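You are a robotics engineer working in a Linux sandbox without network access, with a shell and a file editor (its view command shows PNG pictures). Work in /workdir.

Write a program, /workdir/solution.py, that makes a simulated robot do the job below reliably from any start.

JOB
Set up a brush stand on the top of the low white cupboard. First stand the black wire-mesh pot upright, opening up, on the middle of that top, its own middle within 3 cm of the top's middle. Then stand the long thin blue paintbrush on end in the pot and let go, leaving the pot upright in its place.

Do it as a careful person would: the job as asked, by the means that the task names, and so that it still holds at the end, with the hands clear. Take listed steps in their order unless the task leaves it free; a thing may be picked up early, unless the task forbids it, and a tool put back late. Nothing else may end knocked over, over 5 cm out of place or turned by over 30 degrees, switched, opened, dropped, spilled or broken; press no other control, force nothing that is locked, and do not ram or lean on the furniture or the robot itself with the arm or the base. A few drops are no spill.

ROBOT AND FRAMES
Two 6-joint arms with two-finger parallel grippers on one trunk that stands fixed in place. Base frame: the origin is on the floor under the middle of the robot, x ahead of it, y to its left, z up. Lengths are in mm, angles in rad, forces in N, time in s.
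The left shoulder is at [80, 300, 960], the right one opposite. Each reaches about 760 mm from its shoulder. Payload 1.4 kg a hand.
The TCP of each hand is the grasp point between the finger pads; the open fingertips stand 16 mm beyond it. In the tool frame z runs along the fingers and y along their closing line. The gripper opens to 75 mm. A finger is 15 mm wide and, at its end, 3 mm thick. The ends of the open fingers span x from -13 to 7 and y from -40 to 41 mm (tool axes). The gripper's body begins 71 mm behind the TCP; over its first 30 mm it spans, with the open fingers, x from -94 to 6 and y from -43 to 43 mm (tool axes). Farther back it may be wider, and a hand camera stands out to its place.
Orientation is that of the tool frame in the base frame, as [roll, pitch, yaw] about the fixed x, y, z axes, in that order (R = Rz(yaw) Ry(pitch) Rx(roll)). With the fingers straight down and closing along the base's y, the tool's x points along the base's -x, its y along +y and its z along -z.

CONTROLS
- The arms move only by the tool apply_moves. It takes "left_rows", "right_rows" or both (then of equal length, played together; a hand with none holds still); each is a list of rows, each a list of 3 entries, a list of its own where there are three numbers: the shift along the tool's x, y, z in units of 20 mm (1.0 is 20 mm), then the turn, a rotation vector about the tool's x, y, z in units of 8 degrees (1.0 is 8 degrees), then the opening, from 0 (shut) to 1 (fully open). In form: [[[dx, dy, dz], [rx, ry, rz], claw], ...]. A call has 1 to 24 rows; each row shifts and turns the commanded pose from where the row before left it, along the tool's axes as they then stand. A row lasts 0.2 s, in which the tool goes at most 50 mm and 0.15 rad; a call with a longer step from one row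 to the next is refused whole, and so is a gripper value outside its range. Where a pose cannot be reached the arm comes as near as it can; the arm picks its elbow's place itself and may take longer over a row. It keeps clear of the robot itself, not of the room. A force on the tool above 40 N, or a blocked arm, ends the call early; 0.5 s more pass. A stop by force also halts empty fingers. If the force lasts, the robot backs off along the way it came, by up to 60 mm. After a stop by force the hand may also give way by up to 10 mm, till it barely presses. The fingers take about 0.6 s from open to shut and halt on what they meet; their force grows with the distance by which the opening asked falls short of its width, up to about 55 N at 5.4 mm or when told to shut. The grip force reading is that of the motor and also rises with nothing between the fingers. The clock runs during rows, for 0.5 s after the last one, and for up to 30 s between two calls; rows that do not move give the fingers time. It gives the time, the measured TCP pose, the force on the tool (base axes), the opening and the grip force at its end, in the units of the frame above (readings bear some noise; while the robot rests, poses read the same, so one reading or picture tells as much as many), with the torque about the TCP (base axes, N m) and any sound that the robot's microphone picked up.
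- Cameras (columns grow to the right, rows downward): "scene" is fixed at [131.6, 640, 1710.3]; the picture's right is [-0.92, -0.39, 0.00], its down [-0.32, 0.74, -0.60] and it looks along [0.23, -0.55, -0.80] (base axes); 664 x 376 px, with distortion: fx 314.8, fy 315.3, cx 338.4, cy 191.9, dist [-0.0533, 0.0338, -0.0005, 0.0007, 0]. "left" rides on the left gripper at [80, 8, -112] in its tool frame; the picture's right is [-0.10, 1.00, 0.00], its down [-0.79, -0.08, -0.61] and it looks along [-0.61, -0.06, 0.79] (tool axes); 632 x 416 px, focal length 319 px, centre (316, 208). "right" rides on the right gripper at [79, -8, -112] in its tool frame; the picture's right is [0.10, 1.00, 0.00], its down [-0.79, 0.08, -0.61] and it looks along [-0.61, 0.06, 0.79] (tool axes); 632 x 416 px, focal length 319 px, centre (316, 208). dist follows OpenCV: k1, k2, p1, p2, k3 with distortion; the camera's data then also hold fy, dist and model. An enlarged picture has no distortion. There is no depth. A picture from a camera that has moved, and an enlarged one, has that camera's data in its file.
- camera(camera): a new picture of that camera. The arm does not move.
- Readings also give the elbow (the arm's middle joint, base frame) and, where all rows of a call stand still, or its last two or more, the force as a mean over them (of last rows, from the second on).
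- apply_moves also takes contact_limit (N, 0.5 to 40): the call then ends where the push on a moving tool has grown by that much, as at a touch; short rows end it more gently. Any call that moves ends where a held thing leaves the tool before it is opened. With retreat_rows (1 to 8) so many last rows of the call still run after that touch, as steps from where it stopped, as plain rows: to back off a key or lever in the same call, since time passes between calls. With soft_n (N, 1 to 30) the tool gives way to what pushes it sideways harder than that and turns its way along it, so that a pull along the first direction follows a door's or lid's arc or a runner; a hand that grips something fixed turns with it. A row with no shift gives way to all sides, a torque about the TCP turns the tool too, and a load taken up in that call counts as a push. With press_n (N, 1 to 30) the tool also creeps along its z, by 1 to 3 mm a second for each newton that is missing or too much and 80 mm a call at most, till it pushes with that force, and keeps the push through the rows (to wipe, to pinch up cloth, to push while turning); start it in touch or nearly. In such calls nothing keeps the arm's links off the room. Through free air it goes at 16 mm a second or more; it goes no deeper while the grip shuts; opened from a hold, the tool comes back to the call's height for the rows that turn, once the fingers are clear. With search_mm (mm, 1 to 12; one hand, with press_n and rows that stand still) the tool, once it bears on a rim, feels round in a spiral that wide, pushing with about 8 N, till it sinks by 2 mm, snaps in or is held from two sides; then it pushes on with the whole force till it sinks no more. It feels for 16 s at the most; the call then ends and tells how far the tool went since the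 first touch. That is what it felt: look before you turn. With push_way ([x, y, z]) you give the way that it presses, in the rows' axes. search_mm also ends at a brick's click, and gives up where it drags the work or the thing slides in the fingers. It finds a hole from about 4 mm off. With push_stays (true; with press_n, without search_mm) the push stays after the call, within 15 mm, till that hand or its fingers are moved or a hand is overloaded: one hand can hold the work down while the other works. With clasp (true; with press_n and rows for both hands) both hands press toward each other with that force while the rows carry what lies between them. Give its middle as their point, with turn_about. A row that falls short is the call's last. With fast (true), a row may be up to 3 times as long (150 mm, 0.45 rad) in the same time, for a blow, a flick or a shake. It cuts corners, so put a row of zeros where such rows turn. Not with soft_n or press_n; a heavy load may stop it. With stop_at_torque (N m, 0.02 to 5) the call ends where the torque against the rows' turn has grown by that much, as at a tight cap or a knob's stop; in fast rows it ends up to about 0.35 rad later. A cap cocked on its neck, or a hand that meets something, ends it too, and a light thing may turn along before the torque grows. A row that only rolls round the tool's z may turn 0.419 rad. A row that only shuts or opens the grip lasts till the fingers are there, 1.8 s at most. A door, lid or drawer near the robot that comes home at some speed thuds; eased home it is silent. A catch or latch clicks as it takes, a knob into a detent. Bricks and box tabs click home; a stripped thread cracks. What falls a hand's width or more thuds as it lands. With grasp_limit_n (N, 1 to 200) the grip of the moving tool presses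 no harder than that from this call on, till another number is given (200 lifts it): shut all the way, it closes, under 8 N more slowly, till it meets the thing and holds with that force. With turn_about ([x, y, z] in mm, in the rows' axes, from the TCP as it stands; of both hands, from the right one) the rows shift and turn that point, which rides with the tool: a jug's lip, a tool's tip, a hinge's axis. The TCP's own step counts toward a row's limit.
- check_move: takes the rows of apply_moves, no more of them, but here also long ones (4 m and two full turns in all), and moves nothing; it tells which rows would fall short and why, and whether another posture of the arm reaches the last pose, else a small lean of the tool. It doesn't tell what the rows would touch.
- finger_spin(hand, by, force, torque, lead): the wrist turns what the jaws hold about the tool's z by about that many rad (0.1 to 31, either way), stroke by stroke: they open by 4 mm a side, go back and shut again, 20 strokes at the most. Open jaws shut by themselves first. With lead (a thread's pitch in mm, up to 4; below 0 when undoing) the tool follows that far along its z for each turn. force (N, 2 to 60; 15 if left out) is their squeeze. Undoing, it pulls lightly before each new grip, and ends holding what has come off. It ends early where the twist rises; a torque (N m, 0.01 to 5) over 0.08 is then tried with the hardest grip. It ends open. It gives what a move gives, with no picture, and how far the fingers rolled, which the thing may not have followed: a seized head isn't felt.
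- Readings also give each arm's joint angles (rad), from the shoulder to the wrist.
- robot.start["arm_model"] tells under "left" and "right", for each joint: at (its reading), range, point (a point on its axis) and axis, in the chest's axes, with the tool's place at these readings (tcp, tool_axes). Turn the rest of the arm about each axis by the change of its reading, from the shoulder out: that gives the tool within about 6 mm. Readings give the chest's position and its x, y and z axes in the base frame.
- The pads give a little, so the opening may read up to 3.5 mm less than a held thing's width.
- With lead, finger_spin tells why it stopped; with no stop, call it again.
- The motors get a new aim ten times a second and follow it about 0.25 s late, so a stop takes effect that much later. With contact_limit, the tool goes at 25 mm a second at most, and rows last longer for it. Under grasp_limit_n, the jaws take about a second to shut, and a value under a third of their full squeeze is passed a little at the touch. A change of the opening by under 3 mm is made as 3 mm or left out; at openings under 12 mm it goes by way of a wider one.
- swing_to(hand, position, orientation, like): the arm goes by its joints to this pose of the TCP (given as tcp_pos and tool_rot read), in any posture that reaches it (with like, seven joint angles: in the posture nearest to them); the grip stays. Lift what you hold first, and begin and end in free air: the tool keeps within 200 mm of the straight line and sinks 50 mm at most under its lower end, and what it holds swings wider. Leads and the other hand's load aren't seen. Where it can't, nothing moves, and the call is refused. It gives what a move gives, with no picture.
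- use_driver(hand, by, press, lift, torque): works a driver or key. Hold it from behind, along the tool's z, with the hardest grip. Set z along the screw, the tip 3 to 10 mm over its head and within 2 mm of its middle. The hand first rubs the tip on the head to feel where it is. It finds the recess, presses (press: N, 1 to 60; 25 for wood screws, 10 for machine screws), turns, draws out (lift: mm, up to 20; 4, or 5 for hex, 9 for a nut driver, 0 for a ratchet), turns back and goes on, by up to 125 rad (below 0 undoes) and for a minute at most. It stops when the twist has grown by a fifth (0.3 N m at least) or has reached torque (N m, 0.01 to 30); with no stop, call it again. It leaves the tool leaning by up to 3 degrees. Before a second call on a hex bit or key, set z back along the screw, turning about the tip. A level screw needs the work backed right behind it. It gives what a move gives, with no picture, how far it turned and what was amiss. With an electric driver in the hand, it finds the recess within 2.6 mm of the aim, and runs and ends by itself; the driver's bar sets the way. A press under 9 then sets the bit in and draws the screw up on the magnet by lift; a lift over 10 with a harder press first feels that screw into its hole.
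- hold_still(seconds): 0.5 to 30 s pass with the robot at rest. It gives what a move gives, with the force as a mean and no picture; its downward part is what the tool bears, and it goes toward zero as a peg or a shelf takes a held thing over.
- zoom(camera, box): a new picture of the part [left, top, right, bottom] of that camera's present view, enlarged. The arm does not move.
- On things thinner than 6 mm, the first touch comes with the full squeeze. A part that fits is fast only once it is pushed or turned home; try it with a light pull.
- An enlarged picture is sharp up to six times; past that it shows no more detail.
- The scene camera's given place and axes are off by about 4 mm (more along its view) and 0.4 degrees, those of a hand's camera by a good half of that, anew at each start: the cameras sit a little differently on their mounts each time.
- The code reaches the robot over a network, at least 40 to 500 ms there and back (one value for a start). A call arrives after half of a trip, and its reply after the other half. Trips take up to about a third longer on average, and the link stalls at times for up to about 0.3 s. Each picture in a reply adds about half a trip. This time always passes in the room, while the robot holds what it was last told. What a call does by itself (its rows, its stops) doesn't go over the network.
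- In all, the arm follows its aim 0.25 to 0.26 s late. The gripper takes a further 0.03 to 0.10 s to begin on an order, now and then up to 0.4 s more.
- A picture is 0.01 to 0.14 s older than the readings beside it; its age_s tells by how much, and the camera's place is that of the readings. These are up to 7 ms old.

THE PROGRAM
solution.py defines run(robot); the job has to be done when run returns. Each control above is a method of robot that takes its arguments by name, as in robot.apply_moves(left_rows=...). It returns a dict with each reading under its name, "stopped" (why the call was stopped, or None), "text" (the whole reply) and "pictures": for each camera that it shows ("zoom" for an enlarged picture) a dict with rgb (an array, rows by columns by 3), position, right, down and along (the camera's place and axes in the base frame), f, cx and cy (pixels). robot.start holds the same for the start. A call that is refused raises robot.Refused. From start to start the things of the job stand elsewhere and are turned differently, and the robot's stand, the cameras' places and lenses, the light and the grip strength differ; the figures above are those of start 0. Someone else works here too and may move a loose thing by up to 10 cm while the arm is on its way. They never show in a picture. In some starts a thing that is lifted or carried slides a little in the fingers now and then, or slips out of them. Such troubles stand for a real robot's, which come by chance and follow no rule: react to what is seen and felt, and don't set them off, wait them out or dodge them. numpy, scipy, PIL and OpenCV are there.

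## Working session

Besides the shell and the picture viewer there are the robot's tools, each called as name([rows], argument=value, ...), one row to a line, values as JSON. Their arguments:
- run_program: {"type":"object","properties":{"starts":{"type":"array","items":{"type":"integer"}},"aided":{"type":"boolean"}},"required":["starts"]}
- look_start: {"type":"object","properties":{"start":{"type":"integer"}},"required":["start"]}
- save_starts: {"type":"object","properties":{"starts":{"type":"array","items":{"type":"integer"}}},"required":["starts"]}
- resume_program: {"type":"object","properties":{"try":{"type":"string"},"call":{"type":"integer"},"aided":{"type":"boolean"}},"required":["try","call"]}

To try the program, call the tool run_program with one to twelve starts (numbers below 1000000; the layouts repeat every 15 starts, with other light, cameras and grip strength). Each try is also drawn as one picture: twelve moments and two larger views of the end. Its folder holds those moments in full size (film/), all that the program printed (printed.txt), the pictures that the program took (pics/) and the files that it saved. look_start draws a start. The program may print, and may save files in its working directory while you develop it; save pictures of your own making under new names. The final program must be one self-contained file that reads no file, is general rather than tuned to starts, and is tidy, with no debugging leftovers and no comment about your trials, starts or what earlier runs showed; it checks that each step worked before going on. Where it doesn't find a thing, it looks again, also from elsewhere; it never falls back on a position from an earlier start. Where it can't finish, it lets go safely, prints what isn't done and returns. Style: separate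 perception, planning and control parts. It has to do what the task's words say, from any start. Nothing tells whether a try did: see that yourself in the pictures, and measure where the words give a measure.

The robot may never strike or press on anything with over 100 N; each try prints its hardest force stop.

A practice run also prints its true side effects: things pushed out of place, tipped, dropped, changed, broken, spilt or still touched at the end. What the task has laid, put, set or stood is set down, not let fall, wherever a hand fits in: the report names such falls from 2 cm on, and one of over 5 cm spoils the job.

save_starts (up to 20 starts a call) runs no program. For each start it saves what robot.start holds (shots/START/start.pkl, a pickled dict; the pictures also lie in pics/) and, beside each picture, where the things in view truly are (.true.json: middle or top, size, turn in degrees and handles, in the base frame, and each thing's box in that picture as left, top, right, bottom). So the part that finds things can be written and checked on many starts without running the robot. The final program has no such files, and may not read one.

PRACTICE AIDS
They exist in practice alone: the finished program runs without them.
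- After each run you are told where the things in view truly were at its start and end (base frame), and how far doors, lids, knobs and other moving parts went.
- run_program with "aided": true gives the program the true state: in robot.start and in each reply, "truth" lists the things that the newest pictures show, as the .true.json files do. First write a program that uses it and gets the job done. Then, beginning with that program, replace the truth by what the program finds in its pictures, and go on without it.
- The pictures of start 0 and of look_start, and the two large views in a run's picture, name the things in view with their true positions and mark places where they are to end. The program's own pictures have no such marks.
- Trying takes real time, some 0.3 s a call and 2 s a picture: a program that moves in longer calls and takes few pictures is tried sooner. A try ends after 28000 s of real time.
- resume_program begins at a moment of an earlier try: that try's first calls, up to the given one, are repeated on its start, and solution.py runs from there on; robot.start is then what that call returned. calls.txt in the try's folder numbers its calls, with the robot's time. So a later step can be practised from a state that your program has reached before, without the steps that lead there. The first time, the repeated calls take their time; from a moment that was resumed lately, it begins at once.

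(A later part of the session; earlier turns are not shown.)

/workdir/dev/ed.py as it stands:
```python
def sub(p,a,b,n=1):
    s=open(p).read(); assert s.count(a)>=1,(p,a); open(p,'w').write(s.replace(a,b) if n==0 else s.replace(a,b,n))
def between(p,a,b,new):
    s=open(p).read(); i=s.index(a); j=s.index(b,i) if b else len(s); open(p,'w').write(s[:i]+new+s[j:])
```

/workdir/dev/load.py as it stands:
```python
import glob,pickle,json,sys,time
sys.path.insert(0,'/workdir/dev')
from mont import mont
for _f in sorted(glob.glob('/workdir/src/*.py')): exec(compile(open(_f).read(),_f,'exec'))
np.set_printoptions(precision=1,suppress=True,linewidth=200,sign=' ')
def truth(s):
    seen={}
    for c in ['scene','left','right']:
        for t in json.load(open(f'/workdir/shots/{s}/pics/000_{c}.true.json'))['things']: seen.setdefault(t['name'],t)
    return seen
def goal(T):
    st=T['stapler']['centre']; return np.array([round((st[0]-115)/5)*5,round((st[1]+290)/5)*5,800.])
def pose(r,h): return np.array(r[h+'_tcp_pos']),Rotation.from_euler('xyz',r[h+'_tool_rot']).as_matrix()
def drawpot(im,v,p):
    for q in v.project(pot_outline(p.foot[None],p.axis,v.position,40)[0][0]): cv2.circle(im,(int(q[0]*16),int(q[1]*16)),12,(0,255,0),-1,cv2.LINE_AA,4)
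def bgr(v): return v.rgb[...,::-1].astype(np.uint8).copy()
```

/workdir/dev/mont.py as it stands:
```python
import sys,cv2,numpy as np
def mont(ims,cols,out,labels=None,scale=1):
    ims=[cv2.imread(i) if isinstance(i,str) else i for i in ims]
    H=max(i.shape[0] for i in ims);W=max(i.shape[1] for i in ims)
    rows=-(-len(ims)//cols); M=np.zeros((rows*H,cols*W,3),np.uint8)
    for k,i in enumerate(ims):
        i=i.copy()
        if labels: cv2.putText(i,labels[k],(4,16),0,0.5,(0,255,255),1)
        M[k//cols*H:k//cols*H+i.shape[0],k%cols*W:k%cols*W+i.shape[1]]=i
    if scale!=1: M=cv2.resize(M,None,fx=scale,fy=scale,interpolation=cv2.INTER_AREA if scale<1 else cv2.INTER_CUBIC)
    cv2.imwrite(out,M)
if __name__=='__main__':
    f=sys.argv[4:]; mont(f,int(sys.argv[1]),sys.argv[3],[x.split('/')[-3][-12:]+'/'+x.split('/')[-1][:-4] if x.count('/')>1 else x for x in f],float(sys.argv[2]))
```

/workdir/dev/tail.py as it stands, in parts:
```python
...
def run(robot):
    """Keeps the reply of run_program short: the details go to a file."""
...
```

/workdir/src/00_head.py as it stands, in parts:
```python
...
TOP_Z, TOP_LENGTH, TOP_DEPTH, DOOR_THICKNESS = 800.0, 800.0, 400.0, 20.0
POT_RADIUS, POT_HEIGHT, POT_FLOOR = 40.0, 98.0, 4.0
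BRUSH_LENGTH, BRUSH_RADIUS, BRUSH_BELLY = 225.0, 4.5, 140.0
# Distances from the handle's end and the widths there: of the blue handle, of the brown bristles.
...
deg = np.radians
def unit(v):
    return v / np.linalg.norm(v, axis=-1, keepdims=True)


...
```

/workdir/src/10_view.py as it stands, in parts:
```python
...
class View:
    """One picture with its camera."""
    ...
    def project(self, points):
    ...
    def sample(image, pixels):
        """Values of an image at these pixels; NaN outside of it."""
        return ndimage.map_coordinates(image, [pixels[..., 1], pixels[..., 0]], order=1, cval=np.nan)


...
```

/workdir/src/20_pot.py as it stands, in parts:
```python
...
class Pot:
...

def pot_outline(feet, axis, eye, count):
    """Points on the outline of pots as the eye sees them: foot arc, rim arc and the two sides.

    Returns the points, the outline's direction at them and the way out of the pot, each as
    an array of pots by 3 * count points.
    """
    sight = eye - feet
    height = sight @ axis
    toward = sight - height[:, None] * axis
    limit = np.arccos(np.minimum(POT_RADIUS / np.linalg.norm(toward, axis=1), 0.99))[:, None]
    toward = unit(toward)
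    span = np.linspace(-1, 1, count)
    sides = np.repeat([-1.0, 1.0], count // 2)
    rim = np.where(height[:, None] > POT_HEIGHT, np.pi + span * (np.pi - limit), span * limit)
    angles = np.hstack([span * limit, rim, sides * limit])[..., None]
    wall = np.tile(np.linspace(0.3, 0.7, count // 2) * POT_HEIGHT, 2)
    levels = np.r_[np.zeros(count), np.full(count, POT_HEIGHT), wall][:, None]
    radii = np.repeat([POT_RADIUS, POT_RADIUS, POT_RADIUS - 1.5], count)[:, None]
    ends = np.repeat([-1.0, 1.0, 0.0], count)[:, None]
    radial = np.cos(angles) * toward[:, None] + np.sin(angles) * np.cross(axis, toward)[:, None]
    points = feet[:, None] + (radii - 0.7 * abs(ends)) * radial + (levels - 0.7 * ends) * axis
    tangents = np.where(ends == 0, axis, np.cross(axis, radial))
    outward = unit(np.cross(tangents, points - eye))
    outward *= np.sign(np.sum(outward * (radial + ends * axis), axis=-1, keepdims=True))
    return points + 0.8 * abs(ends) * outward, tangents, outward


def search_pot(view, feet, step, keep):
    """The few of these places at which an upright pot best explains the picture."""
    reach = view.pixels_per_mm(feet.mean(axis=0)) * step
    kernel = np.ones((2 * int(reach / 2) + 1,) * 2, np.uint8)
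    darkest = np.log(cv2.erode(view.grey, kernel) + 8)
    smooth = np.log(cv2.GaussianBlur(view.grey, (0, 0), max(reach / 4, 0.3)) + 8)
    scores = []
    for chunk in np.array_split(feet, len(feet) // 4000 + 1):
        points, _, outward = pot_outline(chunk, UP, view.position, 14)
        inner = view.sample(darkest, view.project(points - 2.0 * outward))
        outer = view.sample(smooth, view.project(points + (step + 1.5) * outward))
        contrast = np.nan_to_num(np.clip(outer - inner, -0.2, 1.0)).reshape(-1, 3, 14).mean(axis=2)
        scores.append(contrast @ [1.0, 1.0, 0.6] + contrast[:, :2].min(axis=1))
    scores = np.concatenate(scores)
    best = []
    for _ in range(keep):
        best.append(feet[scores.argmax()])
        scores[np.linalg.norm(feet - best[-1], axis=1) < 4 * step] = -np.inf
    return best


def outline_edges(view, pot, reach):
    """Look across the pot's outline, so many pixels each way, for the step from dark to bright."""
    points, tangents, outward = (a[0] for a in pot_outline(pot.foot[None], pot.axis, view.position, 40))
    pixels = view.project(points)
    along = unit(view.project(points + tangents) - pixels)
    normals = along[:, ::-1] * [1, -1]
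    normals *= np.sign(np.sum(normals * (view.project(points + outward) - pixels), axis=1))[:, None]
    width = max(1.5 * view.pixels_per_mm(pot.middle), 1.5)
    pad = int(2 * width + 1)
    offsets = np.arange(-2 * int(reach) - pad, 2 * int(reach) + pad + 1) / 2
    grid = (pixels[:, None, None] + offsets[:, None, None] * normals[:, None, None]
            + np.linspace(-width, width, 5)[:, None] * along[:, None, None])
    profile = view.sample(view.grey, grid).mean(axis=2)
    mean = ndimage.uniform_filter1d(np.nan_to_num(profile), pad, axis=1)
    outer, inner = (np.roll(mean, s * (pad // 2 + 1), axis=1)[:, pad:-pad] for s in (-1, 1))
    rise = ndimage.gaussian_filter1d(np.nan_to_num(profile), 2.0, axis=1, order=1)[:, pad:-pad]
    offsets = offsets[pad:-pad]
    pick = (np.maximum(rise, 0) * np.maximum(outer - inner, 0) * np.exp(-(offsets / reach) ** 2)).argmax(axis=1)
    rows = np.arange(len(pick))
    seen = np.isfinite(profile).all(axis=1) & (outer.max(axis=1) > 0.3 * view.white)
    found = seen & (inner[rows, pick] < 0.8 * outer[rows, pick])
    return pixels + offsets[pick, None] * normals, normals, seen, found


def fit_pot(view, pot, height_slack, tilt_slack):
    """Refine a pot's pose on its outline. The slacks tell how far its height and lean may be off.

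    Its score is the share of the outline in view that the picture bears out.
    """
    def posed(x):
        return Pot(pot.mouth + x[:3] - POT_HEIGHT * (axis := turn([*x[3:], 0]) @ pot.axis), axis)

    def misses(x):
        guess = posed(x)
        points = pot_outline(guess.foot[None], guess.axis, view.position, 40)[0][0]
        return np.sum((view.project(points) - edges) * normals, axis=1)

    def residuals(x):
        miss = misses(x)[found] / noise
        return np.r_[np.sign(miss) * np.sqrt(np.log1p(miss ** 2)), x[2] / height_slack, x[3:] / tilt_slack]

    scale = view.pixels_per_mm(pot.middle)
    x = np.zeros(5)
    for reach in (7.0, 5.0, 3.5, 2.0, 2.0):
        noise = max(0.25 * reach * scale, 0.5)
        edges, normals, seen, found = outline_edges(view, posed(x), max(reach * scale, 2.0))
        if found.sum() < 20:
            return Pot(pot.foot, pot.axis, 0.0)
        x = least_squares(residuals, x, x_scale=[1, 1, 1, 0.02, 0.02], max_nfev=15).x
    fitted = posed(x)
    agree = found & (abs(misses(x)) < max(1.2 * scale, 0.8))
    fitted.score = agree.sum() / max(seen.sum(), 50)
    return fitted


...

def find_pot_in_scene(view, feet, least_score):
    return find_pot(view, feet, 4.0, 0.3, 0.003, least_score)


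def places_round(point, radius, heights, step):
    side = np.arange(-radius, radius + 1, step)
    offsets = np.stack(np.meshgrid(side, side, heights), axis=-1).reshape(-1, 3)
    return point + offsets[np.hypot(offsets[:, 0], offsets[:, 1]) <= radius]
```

```bash
cd /workdir; cp -r src /tmp/src_009; python - <<'EOF'
exec(open('dev/ed.py').read())
p='src/20_pot.py'
sub(p,'''    profile = view.sample(view.grey, grid).mean(axis=2)
    mean = ndimage.uniform_filter1d(np.nan_to_num(profile), pad, axis=1)
    outer, inner = (np.roll(mean, s * (pad // 2 + 1), axis=1)[:, pad:-pad] for s in (-1, 1))
''','''    patch = view.sample(view.grey, grid)
    profile = patch.mean(axis=2)
    mean = ndimage.uniform_filter1d(np.nan_to_num(profile), pad, axis=1)
    outer, inner = (np.roll(mean, s * (pad // 2 + 1), axis=1)[:, pad:-pad] for s in (-1, 1))
    darkest = ndimage.minimum_filter1d(np.nan_to_num(patch).min(axis=2), pad - 2, axis=1)
    beyond = np.roll(darkest, -pad, axis=1)[:, pad:-pad]
''')
sub(p,'''    found = seen & (inner[rows, pick] < 0.8 * outer[rows, pick])
''','''    found = seen & (inner[rows, pick] < np.minimum(0.8 * outer, beyond)[rows, pick])
''')
sub(p,'''def find_pot_in_scene(''','''def refind_pot(view, pot):
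    """The pot from close by, where little more than its rim shows; None if it has been moved."""
    fits = [fit_pot(view, Pot(foot, pot.axis), 12.0, 0.05) for foot in places_round(pot.foot, 7.0, [0.0], 7.0)]
    best = max(fits, key=lambda fit: fit.score)
    print("   close", np.round(best.foot, 1), np.degrees(best.axis[:2]).round(1), [round(float(f.score), 2) for f in fits])  # DEV
    return best if best.score >= 0.85 and np.linalg.norm(best.mouth - pot.mouth) < 20.0 else None


def find_pot_in_scene(''')
EOF
time OMP_NUM_THREADS=1 python dev/t_pre.py new | cut -c1-150
```

```text
_start0/pics/009_right look  pot [ 549.5 -107.9  804. ] [-0.6 -1.2] [0.93, 0.94, 0.94]
_start0/pics/013_right close close [ 546.5 -106.8  804.1] [-0.1 -1.9] [0.88, 0.86, 0.88, 0.88, 0.88] [-2.1 -0.1  0.1]
_start0/pics/017_right close close [ 549.2 -109.5  804.7] [-2.2 -2.2] [0.87, 0.87, 0.87, 0.71, 0.74] [-3.1 -3.5  0.5]
_start0/pics/020_right close close [ 546.1 -109.9  800.3] [ 1.2 -0.8] [0.42, 0.43, 0.36, 0.38, 0.45] None
_start0/pics/024_right close close [ 549.5 -114.9  804. ] [-0.6 -1.2] [0.0, 0.0, 0.0, 0.0, 0.0] None
_start0/pics/030_right look  pot [ 513.5   99.9  806.6] [ 0.1 -1.8] [1.0, 1.0, 1.0]
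_start0/pics/032_right look  pot [ 518.8   95.7  804.5] [-0.6 -0.5] [0.98, 0.99, 0.69]
_start0/pics/046_right look  pot [714.2 -64.9 804.5] [ -4.2 -10.2] [0.61, 0.48, 0.75]
_start0/pics/058_right close close [ 518.8   88.7  804.5] [-0.6 -0.5] [0.0, 0.0, 0.0, 0.0, 0.0] None
_start0/pics/064_right close close [ 508.3  101.7  805. ] [ 1.  -2.1] [0.8, 0.8, 0.8, 0.8, 0.8] None
_start0/pics/070_right look  pot [ 513.9   99.9  806. ] [ 0.5 -1.6] [0.98, 0.98, 0.98]
_start2/pics/009_right look  pot [ 494.2 -180.5  785.2] [-0.3  1.3] [0.97, 0.97, 0.97]
_start2/pics/013_right close close [ 500.5 -181.7  783.2] [ 3.5  2.7] [0.68, 0.68, 0.7, 0.7, 0.68] None
_start2/pics/017_right close close [ 494.1 -169.1  784.8] [ 5.9 -0.9] [0.0, 0.76, 0.76, 0.66, 0.76] None
_start2/pics/020_right close close [ 494.2 -187.5  785.2] [-0.3  1.3] [0.0, 0.0, 0.0, 0.0, 0.0] None
_start2/pics/025_right close close [ 494.2 -187.5  785.2] [-0.3  1.3] [0.0, 0.0, 0.0, 0.0, 0.0] None
_start2/pics/033_right look  pot [ 554.6   93.1  785.1] [ 2.1  3.1] [0.99, 0.99, 0.99]
_start2/pics/036_right look  pot [ 544.2   96.3  793.2] [ 0.6  0.5] [0.98, 0.98, 0.98]
_start2/pics/042_right look  pot [ 580.8   65.   836.1] [ 3.8 -9.8] [0.67, 0.39, 0.0]
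_start2/pics/065_right look  pot [ 479.1 -234.1  794.9] [ 2.4  0.8] [0.42, 0.52, 0.6]
_start2/pics/069_right look  pot [ 548.5   97.3  788.1] [ 2.4 -0.6] [0.97, 0.93, 0.83]
_start2/pics/074_right look  pot [ 558.    98.9  797.8] [ 2.8 -6.2] [0.63, 0.72, 0.53]
_start2/pics/095_right close close [ 548.5   90.3  788.1] [ 2.4 -0.6] [0.0, 0.0, 0.0, 0.0, 0.0] None
_start2/pics/101_right close close [ 548.5   90.3  788.1] [ 2.4 -0.6] [0.0, 0.0, 0.0, 0.0, 0.0] None
_start2/pics/107_right look  pot [ 556.4   91.4  784. ] [ 1.8  2.9] [0.99, 0.98, 0.98]
_start6/pics/009_right look  pot [ 466.8 -224.6  813.1] [-5.4 -3.3] [1.0, 0.6, 0.61]
_start6/pics/013_right close close [ 460.4 -231.8  812.9] [-3.1 -2.2] [0.93, 0.95, 0.93, 0.93, 0.72] [-2.4 -5.4  0.2]
_start6/pics/017_right close close [ 456.4 -237.7  811.8] [-3.6 -2.2] [0.94, 0.0, 0.73, 0.94, 0.0] [ -7.4 -11.2  -1. ]
_start6/pics/021_right close close [ 553.2 -214.1  817.9] [-6.9 -2.3] [0.49, 0.52, 0.47, 0.47, 0.0] None
_start6/pics/034_right look  pot [ 470.   118.6  818. ] [ 0.1 -3.8] [0.98, 0.98, 0.54]
_start6/pics/037_right look  pot [ 492.4 -169.1  782.2] [-8.  -7.1] [0.45, 0.67, 0.87]
_start6/pics/041_right look  pot [ 302.1 -190.1  806.7] [-2.1 -2.4] [0.38, 0.29, 0.39]
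_start6/pics/050_right look  pot [ 298.5 -216.9  800.3] [ 3.9  2.3] [0.48, 0.44, 0.0]
_start6/pics/062_right look  pot [ 545.1   43.6  770. ] [ 0.  0.] [0.0, 0.0, 0.0]
_start6/pics/074_right look  pot [ 469.3  119.   817.6] [ 0.4 -3.8] [0.95, 0.95, 0.59]
_start7/pics/009_right look  pot [ 544.1 -164.4  804.7] [-2.7  0.9] [0.96, 0.96, 0.52]
_start7/pics/013_right close close [ 544.4 -181.   800.1] [-2.3  3.2] [0.84, 0.84, 0.84, 0.84, 0.0] None
_start7/pics/016_right close close [ 540.7 -172.2  801.1] [-1.3 -0.1] [0.87, 0.0, 0.89, 0.87, 0.68] [-0.9 -9.7 -3.5]
_start7/pics/020_right close close [ 544.1 -171.4  804.7] [-2.7  0.9] [0.0, 0.0, 0.0, 0.0, 0.0] None
_start7/pics/031_right look  pot [ 509.9  109.8  806.9] [-1.6  0.7] [0.99, 0.98, 0.54]
_start7/pics/033_right look  pot [ 323.7   41.3  803.4] [ 8.5 -2.4] [0.67, 0.5, 0.73]
_start7/pics/038_right look  pot [ 428.    23.3  753.6] [ 0.2 -0.9] [0.0, 0.47, 0.46]
_start7/pics/048_right look  pot [442.6 -18.8 778.1] [-12.9  -3.4] [0.8, 0.0, 0.42]
_start7/pics/055_right look  pot [ 315.4   84.3  745.8] [ 1.  -0.7] [0.58, 0.72, 0.66]
_start7/pics/059_right look  pot [ 358.1 -206.2  820.7] [ 1.9  7.1] [0.45, 0.47, 0.28]
_start7/pics/063_right look  pot [ 466.8 -166.   784.2] [ 1.2 -0.1] [0.44, 0.0, 0.29]
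_start7/pics/072_right look  pot [ 487.  -188.5  771.6] [  3.3  12.9] [0.5, 0.26, 0.44]
_start7/pics/083_right look  pot [ 584.8   47.9  770. ] [ 0.  0.] [0.0, 0.0, 0.0]
_start7/pics/089_right close close [442.6 -25.8 778.1] [-12.9  -3.4] [0.0, 0.0, 0.0, 0.0, 0.0] None
_start7/pics/094_right look  pot [ 511.6  108.2  806.7] [-1.3  1. ] [0.97, 0.96, 0.51]
_start8/pics/009_right look  pot [ 579.3 -119.2  798.1] [-0.3 -0.3] [0.96, 0.96, 0.96]
_start8/pics/013_right close close [ 579.6 -125.6  797.9] [ 1.   0.4] [0.78, 0.72, 0.78, 0.78, 0.76] None
_start8/pics/018_right close close [ 579.4 -120.7  797.2] [ 1.3 -0. ] [0.87, 0.87, 0.87, 0.87, 0.61] [ 2.7 -1.2 -0.8]
_start8/pics/021_right close close [ 579.3 -126.2  798.1] [-0.3 -0.3] [0.0, 0.0, 0.0, 0.0, 0.0] None
_start8/pics/031_right look  pot [ 557.9  151.4  798.9] [ 1.3  0.6] [0.99, 0.99, 0.99]
_start8/pics/034_right look  pot [584.1 -67.4 835.2] [-5.5 -0.2] [0.42, 0.37, 0.39]
_start8/pics/038_right look  pot [399.3 -15.6 792.2] [ 4.4 -3.6] [0.0, 0.38, 0.31]
_start8/pics/049_right look  pot [461.6 -34.  779.4] [-10.7  -9.5] [0.8, 0.42, 0.34]
_start8/pics/061_right look  pot [ 631.7   99.3  770. ] [ 0.  0.] [0.0, 0.0, 0.0]
_start8/pics/067_right close close [461.6 -41.  779.4] [-10.7  -9.5] [0.0, 0.0, 0.0, 0.0, 0.0] None
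_start8/pics/073_right look  pot [ 559.9  149.   798.3] [ 1.5  0.7] [0.97, 0.97, 0.97]
_start0/pics/011_right look  pot [ 548.  -108.3  804. ] [ 1.1 -0.3] [0.95, 0.95, 0.95]
_start0/pics/016_right close close [ 546.9 -107.5  804.2] [ 0.3 -1.5] [0.85, 0.85, 0.85, 0.85, 0.85] [-2.5 -1.2  0.2]
_start0/pics/038_right look  pot [ 523.5  100.   806.6] [ 0.6 -1.6] [0.97, 0.97, 0.98]
_start0/pics/080_right look  pot [ 524.8   98.1  806.5] [ 1.1 -1.5] [0.96, 0.96, 0.96]
_start0/pics/090_right look  pot [ 523.3   99.2  806.2] [ 1.1 -1.3] [0.97, 0.97, 0.97]
_start0/pics/103_right look  pot [ 523.9   99.4  805.9] [ 0.8 -1.4] [0.97, 0.97, 0.97]
_start0/pics/115_right look  pot [ 523.9   99.4  806. ] [ 0.9 -1.6] [0.97, 0.96, 0.96]
_start0/pics/127_right look  pot [ 524.    99.8  806.4] [ 0.9 -1.5] [0.97, 0.97, 0.97]
_start0/pics/139_right look  pot [ 523.4   99.3  806. ] [ 1.3 -0.9] [0.95, 0.94, 0.95]
_start0/pics/151_right look  pot [ 524.3   99.2  806.5] [ 0.7 -1.8] [0.97, 0.97, 0.96]
_start0/pics/162_right look  pot [ 524.4   99.2  806.4] [ 0.7 -1.3] [0.94, 0.95, 0.96]
_start0/pics/174_right look  pot [ 524.3   98.8  806.4] [ 1.1 -1.2] [0.97, 0.97, 0.96]
_start0/pics/185_right look  pot [ 525.    99.4  806.6] [ 0.3 -1.9] [0.96, 0.95, 0.97]
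_start2/pics/011_right look  pot [ 492.4 -181.1  784.5] [ 2.2  2.5] [0.82, 0.81, 0.64]
_start2/pics/017_right close close [ 498.6 -181.2  786.3] [ 3.8  2.7] [0.9, 0.92, 0.92, 0.9, 0.7] [ 9.   0.4  1.7]
_start2/pics/041_right look  pot [ 560.    84.3  784.3] [ 0.3  1.7] [0.99, 0.99, 0.78]
_start2/pics/088_right look  pot [ 481.9 -211.3  784.5] [ 0.   1.7] [0.4, 0.0, 0.33]
_start2/pics/092_right look  pot [ 473.8 -211.3  783.5] [-0.2  1.7] [0.3, 0.42, 0.34]
_start2/pics/126_right look  pot [ 542.4   71.6  785. ] [ 2.  3.] [0.99, 0.99, 0.99]
_start2/pics/137_right close close [ 547.5   71.4  790.1] [ 2.3  3.4] [0.98, 0.67, 0.98, 0.98, 0.66] [ 5.6  0.4  5. ]
_start2/pics/161_right look  pot [ 553.1   86.9  784.3] [ 2.6  3.6] [0.97, 0.98, 0.98]
_start6/pics/011_right look  pot [ 465.  -225.2  814.8] [-2.4 -2.7] [0.97, 0.99, 0.59]
_start6/pics/017_right close close [ 462.7 -230.6  811.5] [-2.7 -2.6] [0.96, 0.96, 0.96, 0.96, 0.96] [-2.9 -5.2 -3.3]
_start6/pics/042_right look  pot [ 467.6  126.   818.2] [ 0.1 -3.9] [0.98, 0.98, 0.61]
_start6/pics/050_right look  pot [ 308.1 -215.7  783.3] [ 0.3  1.7] [0.38, 0.0, 0.37]
_start6/pics/053_right look  pot [ 314.5 -196.4  794.3] [  8.   10.1] [0.36, 0.3, 0.47]
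_start6/pics/095_right look  pot [ 467.5  126.4  817.1] [ 0.2 -4. ] [0.97, 0.98, 0.93]
_start6/pics/103_right look  pot [ 449.6 -210.1  780.5] [ 1.5  2.1] [0.0, 0.0, 0.61]
_start6/pics/106_right look  pot [ 459.1 -195.8  785.2] [ 0.8  1.9] [0.38, 0.0, 0.63]
_start6/pics/146_right look  pot [ 467.2  126.8  817.2] [ 0.5 -3.8] [0.97, 0.98, 0.98]
_start6/pics/153_right look  pot [523.8 -76.9 777.1] [-3.4 -3.2] [0.0, 0.0, 0.43]
_start6/pics/155_right look  pot [444.1 -74.9 803.1] [  2.4  13.4] [0.0, 0.47, 0.0]
_start6/pics/193_right look  pot [ 466.8  125.6  817.4] [ 1.  -3.4] [0.98, 0.98, 0.51]
_start6/pics/200_right look  pot [433.1 -88.3 801. ] [-1.7  1. ] [0.4, 0.42, 0.0]
_start6/pics/203_right look  pot [482.6 -88.5 788.6] [  3.2  14. ] [0.0, 0.0, 0.47]
_start6/pics/236_right look  pot [ 466.8  126.3  817. ] [ 0.9 -3.5] [0.98, 0.98, 0.52]
_start6/pics/243_right look  pot [439.8 -87.8 796. ] [  1.8  12.8] [0.4, 0.47, 0.0]
_start6/pics/246_right look  pot [447.7 -73.8 801.4] [-1.6  0.9] [0.0, 0.44, 0.0]
_start6/pics/280_right look  pot [ 466.7  126.5  817.1] [ 0.5 -3.7] [0.98, 0.98, 0.98]
_start6/pics/288_right look  pot [444.8 -92.3 779.9] [-1.5  0.3] [0.36, 0.0, 0.0]
_start6/pics/291_right look  pot [444.4 -74.9 801.5] [-1.2  1.5] [0.4, 0.44, 0.0]
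_start6/pics/323_right look  pot [ 466.9  126.6  817.3] [ 0.5 -3.9] [0.97, 0.97, 0.97]
_start6/pics/329_right look  pot [532.3 -82.4 769.5] [-1.6 -4.4] [0.0, 0.52, 0.0]
_start6/pics/331_right look  pot [446.5 -73.1 802.1] [-1.7  1.7] [0.0, 0.44, 0.0]
_start6/pics/367_right look  pot [ 467.9  126.7  817.5] [-0.5 -4.5] [0.98, 0.98, 0.98]
_start6/pics/374_right look  pot [437.6 -87.4 802.9] [-1.1  1.9] [0.4, 0.42, 0.0]
_start6/pics/377_right look  pot [450.4 -79.7 776.9] [-1.8 -0.1] [0.4, 0.4, 0.0]
_start6/pics/410_right look  pot [ 467.3  126.8  817.1] [ 0.2 -4.1] [0.98, 0.98, 0.59]
_start6/pics/417_right look  pot [537.7 -85.7 769.6] [-1.3 -5.6] [0.0, 0.32, 0.54]
_start6/pics/419_right look  pot [446.9 -81.  802.4] [-1.5  1.9] [0.36, 0.0, 0.42]
_start6/pics/452_right look  pot [ 467.1  126.8  817.3] [ 0.3 -4.1] [0.98, 0.98, 0.55]
_start6/pics/458_right look  pot [521.8 -78.7 776.8] [-3.1 -3.5] [0.38, 0.0, 0.44]
_start6/pics/460_right look  pot [443.8 -75.5 803. ] [  4.4  13.8] [0.38, 0.41, 0.0]
_start6/pics/494_right look  pot [ 467.3  126.7  817.2] [-0.1 -4.4] [0.98, 0.98, 0.98]
_start6/pics/500_right look  pot [440.3 -84.5 802.4] [-1.4  0.9] [0.36, 0.28, 0.4]
_start6/pics/502_right look  pot [446.2 -74.5 802.4] [-1.5  1.3] [0.0, 0.42, 0.0]
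_start0/pics/011_right look  pot [ 548.7 -107.6  803.9] [ 0.1 -1.3] [0.96, 0.95, 0.95]
_start0/pics/015_right close close [ 546.9 -107.3  804.3] [ 0.3 -1.4] [0.85, 0.85, 0.85, 0.85, 0.85] [-1.4  0.   0.4]
_start0/pics/035_right look  pot [ 531.3  106.9  807.2] [ 1.  -1.2] [0.97, 0.97, 0.97]
_start0/pics/041_right close close [ 528.8  108.2  807.6] [ 0.6 -1.8] [1.0, 1.0, 1.0, 1.0, 1.0] [-3.1  0.4  0.5]
_start0/pics/060_right look  pot [ 518.7  100.3  807.1] [ 1.3 -0.9] [0.97, 0.97, 0.97]
_start0/pics/090_right look  pot [ 518.7  100.4  807. ] [ 0.6 -1.4] [0.98, 0.98, 0.98]
_start0/pics/139_right look  pot [ 520.6   99.1  806.3] [ 0.8 -1.5] [0.96, 0.97, 0.97]
_start2/pics/011_right look  pot [ 492.5 -181.6  784.4] [ 2.2  2.5] [0.82, 0.8, 0.62]
_start2/pics/016_right close close [ 498.4 -181.3  785.9] [ 3.7  2.6] [0.91, 0.91, 0.94, 0.91, 0.74] [ 8.3  0.7  1.4]
_start2/pics/018_right close close [ 498.  -181.   786.3] [ 3.8  2.3] [0.93, 0.93, 0.93, 0.93, 0.93] [ 8.2  0.3  1.8]
_start2/pics/041_right look  pot [ 566.7   85.4  783.5] [ 3.   3.7] [0.99, 0.99, 0.99]
_start2/pics/079_right look  pot [ 474.3 -214.2  784.1] [-0.3  1.1] [0.42, 0.0, 0.36]
_start2/pics/107_right look  pot [ 567.8   85.2  784.1] [ 3.1  3.6] [0.97, 0.97, 0.97]
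_start6/pics/011_right look  pot [ 465.1 -225.1  815.1] [-2.4 -2.9] [1.0, 0.98, 0.97]
_start6/pics/016_right close close [ 462.9 -231.   811.6] [-2.8 -2.6] [0.97, 0.97, 0.97, 0.97, 0.97] [-2.9 -5.4 -3.5]
_start6/pics/018_right close close [ 462.9 -232.1  810.5] [-2.7 -2.2] [0.94, 0.94, 0.94, 0.94, 0.94] [-2.7 -5.7 -4.6]
_start6/pics/021_right look  pot [ 464.5 -224.   813.4] [-2.7 -2.9] [0.99, 0.98, 0.64]
_start6/pics/026_right close close [ 463.  -230.7  811.3] [-2.8 -2.7] [0.97, 0.98, 0.98, 0.98, 0.97] [-1.6 -6.3 -2.1]
_start6/pics/028_right close close [ 462.5 -231.9  810.3] [-2.6 -2.3] [0.95, 0.95, 0.95, 0.95, 0.95] [-1.7 -6.8 -3. ]
_start6/pics/032_right look  pot [ 464.6 -224.1  813.7] [-2.7 -3. ] [0.99, 0.99, 0.48]
_start6/pics/037_right close close [ 462.5 -231.2  811.6] [-2.7 -2.4] [0.97, 0.98, 0.98, 0.97, 0.97] [-2.1 -6.1 -2.1]
_start6/pics/040_right close close [ 462.7 -232.   810.4] [-2.7 -2.3] [0.93, 0.93, 0.93, 0.93, 0.93] [-2.  -6.7 -3.3]
_start6/pics/043_right look  pot [ 464.5 -223.9  813.5] [-2.3 -3. ] [1.0, 0.99, 0.58]
_start6/pics/049_right close close [ 462.8 -230.9  811.6] [-2.8 -2.7] [0.98, 0.98, 0.98, 0.98, 0.98] [-2.6 -6.5 -1.9]
_start6/pics/051_right look  pot [ 464.5 -224.   813.3] [-2.3 -2.9] [1.0, 1.0, 0.6]
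_start6/pics/056_right close close [ 462.7 -231.2  811.4] [-2.8 -2.4] [0.95, 0.97, 0.95, 0.95, 0.95] [-2.7 -6.3 -1.9]
_start6/pics/059_right look  pot [ 464.4 -224.3  813.3] [-2.5 -2.9] [0.99, 0.99, 0.44]
_start6/pics/065_right close close [ 462.7 -229.5  811.9] [-2.9 -2.5] [0.97, 0.95, 0.95, 0.95, 0.95] [-2.4 -4.4 -1.5]
_start6/pics/067_right look  pot [ 464.5 -224.   813.6] [-2.1 -2.9] [0.98, 0.98, 0.99]
_start6/pics/073_right close close [ 462.6 -231.3  811.3] [-2.7 -2.5] [0.98, 0.97, 0.97, 0.97, 0.97] [-2.8 -6.5 -2.2]
_start6/pics/075_right look  pot [ 464.6 -224.2  813.5] [-2.5 -3.1] [0.98, 0.99, 0.67]
_start6/pics/080_right close close [ 463.  -230.5  811.5] [-2.9 -2.4] [0.94, 0.95, 0.94, 0.94, 0.94] [-2.3 -5.2 -2. ]
_start6/pics/096_right look  pot [ 464.9  126.2  818.3] [ 0.  -3.8] [0.99, 0.99, 0.99]
_start6/pics/104_right look  pot [ 396.1 -259.4  753.5] [-5.2 -0.1] [0.38, 0.0, 0.44]
_start6/pics/106_right look  pot [ 299.7 -182.7  776. ] [ 3.3  7.7] [0.38, 0.0, 0.54]
_start6/pics/135_right look  pot [ 466.1  124.7  815.9] [ 0.6 -3.7] [0.97, 0.58, 0.97]
_start8/pics/011_right look  pot [ 578.4 -119.5  796.6] [ 1.4  0.8] [0.96, 0.96, 0.75]
_start8/pics/015_right close close [ 587.9 -121.5  796.7] [ 2.4  0.1] [0.88, 0.89, 0.88, 0.88, 0.7] [11.2 -3.2  0.1]
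_start8/pics/018_right close close [ 579.7 -126.   798. ] [ 1.2  0.5] [0.84, 0.68, 0.84, 0.82, 0.68] None
_start8/pics/021_right look  pot [ 577.7 -119.9  796.3] [ 2.1  1. ] [0.98, 0.98, 0.98]
_start8/pics/026_right close close [ 579.4 -125.3  798. ] [ 1.2  0.5] [0.9, 0.73, 0.9, 0.9, 0.7] [ 0.1 -6.3  1.7]
_start8/pics/029_right close close [ 579.3 -125.8  798.1] [ 1.3  0.4] [0.82, 0.7, 0.82, 0.82, 0.75] None
_start8/pics/032_right look  pot [ 577.7 -120.1  796.4] [ 1.7  0.9] [0.97, 0.97, 0.97]
_start8/pics/038_right close close [ 578.3 -125.3  797.2] [ 1.3  0.5] [0.92, 0.75, 0.92, 0.9, 0.69] [-0.2 -5.9  0.9]
_start8/pics/042_right look  pot [ 577.5 -120.   796.4] [ 2.2  1.1] [0.98, 0.97, 0.97]
_start8/pics/047_right close close [ 579.1 -125.6  798.1] [ 1.3  0.4] [0.92, 0.8, 0.92, 0.92, 0.65] [ 0.1 -6.8  1.7]
_start8/pics/049_right close close [ 579.  -122.6  798. ] [ 1.3  0.5] [0.8, 0.78, 0.8, 0.8, 0.68] None
_start8/pics/053_right look  pot [ 577.8 -119.5  796.4] [ 1.7  0.8] [0.97, 0.97, 0.97]
_start8/pics/057_right close close [ 579.3 -125.4  797.9] [ 1.2  0.5] [0.92, 0.79, 0.92, 0.92, 0.69] [ 0.6 -6.5  1.5]
_start8/pics/076_right look  pot [ 572.7  163.7  799.2] [ 2.   1.2] [0.95, 0.95, 0.95]
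_start8/pics/082_right close close [ 578.1  158.3  799.8] [ 0.8  0.6] [0.86, 0.64, 0.86, 0.86, 0.66] [ 3.3 -6.5  0.7]
_start8/pics/104_right look  pot [ 571.5  153.6  799.1] [ 1.7  0.8] [0.97, 0.97, 0.97]
_start8/pics/109_right close close [ 581.2  157.2  799.2] [ 1.3  1.7] [0.82, 0.68, 0.84, 0.82, 0.88] [ 9.   5.2  0.1]
_start8/pics/115_right close close [ 575.8  149.2  801.2] [ 0.8  0.7] [0.86, 0.7, 0.86, 0.86, 0.77] [ 2.8 -4.5  2.1]
_start8/pics/136_right look  pot [ 572.   161.7  799.7] [ 2.  1.] [0.97, 0.97, 0.97]
_start8/pics/143_right look  pot [405.1  -8.5 772.4] [ 3.9  0.1] [0.4, 0.44, 0.26]
_start8/pics/146_right look  pot [ 391.7    1.8  773.1] [ 4.1 -0. ] [0.4, 0.45, 0.3]
_start8/pics/176_right look  pot [ 574.   160.   798.9] [ 1.6  0.8] [0.96, 0.96, 0.96]
real	1m28.775s
user	2m44.456s
sys	0m6.264s
```

```bash
cd /workdir; cp /tmp/src_009/20_pot.py src/20_pot.py; python - <<'EOF'
exec(open('dev/ed.py').read())
p='src/20_pot.py'
between(p,'def pot_outline(','def search_pot(','''def pot_outline(feet, axis, eye, count, rim_only=False):
    """Points on the outline of pots, or of their solid rims alone: lower arc, upper arc and both sides.

    Returns the points, the outline's direction at them and the way out of the pot, each as
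    an array of pots by 3 * count points.
    """
    bottom, side_radius = (POT_HEIGHT - RIM_HEIGHT, POT_RADIUS) if rim_only else (0.0, MESH_RADIUS)
    sight = eye - feet
    height = (sight @ axis)[:, None]
    toward = sight - height * axis
    limit = np.arccos(np.minimum(POT_RADIUS / np.linalg.norm(toward, axis=1), 0.99))[:, None]
    toward = unit(toward)
    span = np.linspace(-1, 1, count)
    near, far = span * limit, np.pi + span * (np.pi - limit)
    angles = np.hstack([np.where(height < bottom, far, near), np.where(height > POT_HEIGHT, far, near),
                        np.repeat([-1.0, 1.0], count // 2) * limit])[..., None]
    wall = np.tile(bottom + np.linspace(0.3, 0.7, count // 2) * (POT_HEIGHT - bottom), 2)
    levels = np.r_[np.full(count, bottom), np.full(count, POT_HEIGHT), wall][:, None]
    radii = np.repeat([POT_RADIUS, POT_RADIUS, side_radius], count)[:, None]
    ends = np.repeat([-1.0, 1.0, 0.0], count)[:, None]
    radial = np.cos(angles) * toward[:, None] + np.sin(angles) * np.cross(axis, toward)[:, None]
    points = feet[:, None] + (radii - 0.7 * abs(ends)) * radial + (levels - 0.7 * ends) * axis
    tangents = np.where(ends == 0, axis, np.cross(axis, radial))
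    outward = unit(np.cross(tangents, points - eye))
    outward *= np.sign(np.sum(outward * (radial + ends * axis), axis=-1, keepdims=True))
    return points + 0.8 * abs(ends) * outward, tangents, outward


''')
sub(p,'def outline_edges(view, pot, reach):','def outline_edges(view, pot, reach, rim_only):')
sub(p,'pot_outline(pot.foot[None], pot.axis, view.position, 40))','pot_outline(pot.foot[None], pot.axis, view.position, 40, rim_only))')
sub(p,'def fit_pot(view, pot, height_slack, tilt_slack):','def fit_pot(view, pot, height_slack, tilt_slack, rim_only=False):')
sub(p,'view.position, 40)[0][0]','view.position, 40, rim_only)[0][0]')
sub(p,'max(reach * scale, 2.0))','max(reach * scale, 2.0), rim_only)')
sub(p,'agree.sum() / max(seen.sum(), 50)','agree.mean() if rim_only else agree.sum() / max(seen.sum(), 50)')
sub(p,'''def find_pot_in_scene(''','''def find_pot_by_rim(view, pot):
    """The pot from close by, where little more than its rim shows; None if it has been moved."""
    fits = [fit_pot(view, Pot(foot, pot.axis), 12.0, 0.05, rim_only=True)
            for foot in places_round(pot.foot, 8.0, [0.0], 8.0)]
    best = max(fits, key=lambda fit: fit.score)
    print("   rim", np.round(best.foot, 1), np.degrees(best.axis[:2]).round(1), [round(float(f.score), 2) for f in fits])  # DEV
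    return best if best.score >= 0.7 and np.linalg.norm(best.mouth - pot.mouth) < 25.0 else None


def find_pot_in_scene(''')
sub('src/00_head.py','POT_RADIUS, POT_HEIGHT, POT_FLOOR = 40.0, 98.0, 4.0\n','POT_RADIUS, POT_HEIGHT, POT_FLOOR, RIM_HEIGHT, MESH_RADIUS = 40.0, 98.0, 4.0, 7.0, 38.5\n')
EOF
cat > dev/t_rim.py <<'EOF'
exec(open('/workdir/dev/load.py').read())
def loadv(f):
    d=json.load(open(f+'.json')); d['rgb']=cv2.imread(f+'.png')[...,::-1]; return View(d)
P=lambda f,t: Pot(np.array(f),unit(np.r_[deg(t),1.]))
S={'009_start8':(P([578.2,-119.6,796.7],[1.6,.7]),[15,18,26,29,38,47,49,57]),'009_start8 ':(P([572.7,163.7,799.2],[2,1.2]),[82]),'009_start8  ':(P([571.5,153.7,799.2],[1.5,.5]),[109,115]),
'009_start6':(P([466.1,-224.7,814.7],[-2.6,-2.9]),[16,18,26,28,49]),'009_start2':(P([492.5,-181.6,784.4],[2.2,2.5]),[16,18]),'009_start0':(P([548.7,-107.6,803.9],[.1,-1.3]),[15]),'009_start0 ':(P([531.3,106.9,807.2],[1,-1.2]),[41]),
'005_start7':(P([544.1,-164.4,804.7],[-2.7,.9]),[13,16]),'006_start2':(P([542.4,71.6,785],[2,3]),[137])}
if len(sys.argv)>1: RIM_HEIGHT=float(sys.argv[1])
out=[]
for r,(prior,ns) in S.items():
    for n in ns:
        v=loadv(f'/workdir/runs/{r.strip()}/pics/{n:03d}_right'); print(r.strip(),n,end=''); p=find_pot_by_rim(v,prior)
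        im=bgr(v)
        if p:
            for q in v.project(pot_outline(p.foot[None],p.axis,v.position,40,True)[0][0]): cv2.circle(im,(int(q[0]*16),int(q[1]*16)),12,(0,255,0),-1,cv2.LINE_AA,4)
        f=f'/tmp/q{len(out)}.png'; cv2.imwrite(f,im[:200,250:]); out.append(f)
import subprocess; subprocess.run(['python','/workdir/dev/mont.py','5','1','/tmp/m.png']+out)
EOF
python dev/t_rim.py
```

```text
009_start8 15   rim [ 578.9 -126.2  798.1] [ 1.6  1. ] [0.96, 0.62, 0.96, 0.97, 0.53]
009_start8 18   rim [ 579.7 -126.4  798.3] [ 1.5  1. ] [0.93, 0.66, 0.93, 0.93, 0.53]
009_start8 26   rim [ 579.2 -125.7  798.2] [ 1.6  0.9] [0.96, 0.62, 0.96, 0.96, 0.5]
009_start8 29   rim [ 579.4 -126.2  798.3] [ 1.6  0.9] [0.91, 0.7, 0.91, 0.91, 0.57]
009_start8 38   rim [ 578.3 -125.6  797.4] [ 1.7  1. ] [0.92, 0.62, 0.91, 0.92, 0.52]
009_start8 47   rim [ 579.2 -126.   798.3] [ 1.6  1. ] [0.94, 0.62, 0.93, 0.93, 0.54]
009_start8 49   rim [ 578.5 -123.3  798.3] [ 1.6  0.9] [0.92, 0.66, 0.92, 0.92, 0.56]
009_start8 57   rim [ 578.9 -125.6  798.1] [ 1.8  0.9] [0.98, 0.61, 0.98, 0.98, 0.58]
009_start8 82   rim [ 577.9  157.8  800.2] [ 1.1  1.2] [0.98, 0.7, 0.99, 0.98, 0.69]
009_start8 109   rim [ 575.8  148.   800.7] [ 1.1  1.2] [0.92, 0.91, 0.92, 0.92, 0.92]
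009_start8 115   rim [ 575.7  149.   801.4] [ 1.2  1.2] [0.97, 0.97, 0.97, 0.97, 0.97]
009_start6 16   rim [ 462.1 -231.6  811.7] [-2.1 -2.1] [0.93, 0.93, 0.93, 0.69, 0.54]
009_start6 18   rim [ 457.2 -236.8  812.4] [-1.  -1.4] [0.89, 0.88, 0.7, 0.67, 0.61]
009_start6 26   rim [ 462.1 -231.3  811.5] [-2.2 -2.2] [0.93, 0.93, 0.93, 0.68, 0.68]
009_start6 28   rim [ 457.7 -235.6  811.9] [-1.2 -1.7] [0.9, 0.9, 0.68, 0.69, 0.63]
009_start6 49   rim [ 462.1 -231.6  811.8] [-2.1 -2.1] [0.94, 0.94, 0.94, 0.68, 0.28]
009_start2 16   rim [ 498.9 -180.4  785.8] [ 4.2  2.7] [0.77, 0.5, 0.53, 0.97, 0.51]
009_start2 18   rim [ 498.1 -180.9  786.4] [ 4.3  2.7] [0.78, 0.49, 0.52, 0.96, 0.5]
009_start0 15   rim [ 547.  -107.4  804.3] [ 0.4 -1.2] [0.99, 0.99, 0.99, 0.69, 0.99]
009_start0 41   rim [ 528.9  107.9  807.7] [ 0.7 -1.2] [0.88, 0.91, 0.96, 0.72, 0.97]
005_start7 13   rim [ 543.5 -181.5  800.5] [-1.4  3.7] [0.89, 0.57, 0.64, 0.67, 0.41]
005_start7 16   rim [ 542.9 -170.2  801.7] [-1.8 -0.4] [0.7, 0.7, 0.7, 0.7, 0.7]
006_start2 137   rim [ 547.4   71.3  790.3] [ 2.7  3.9] [0.77, 0.57, 0.78, 0.97, 0.62]
```

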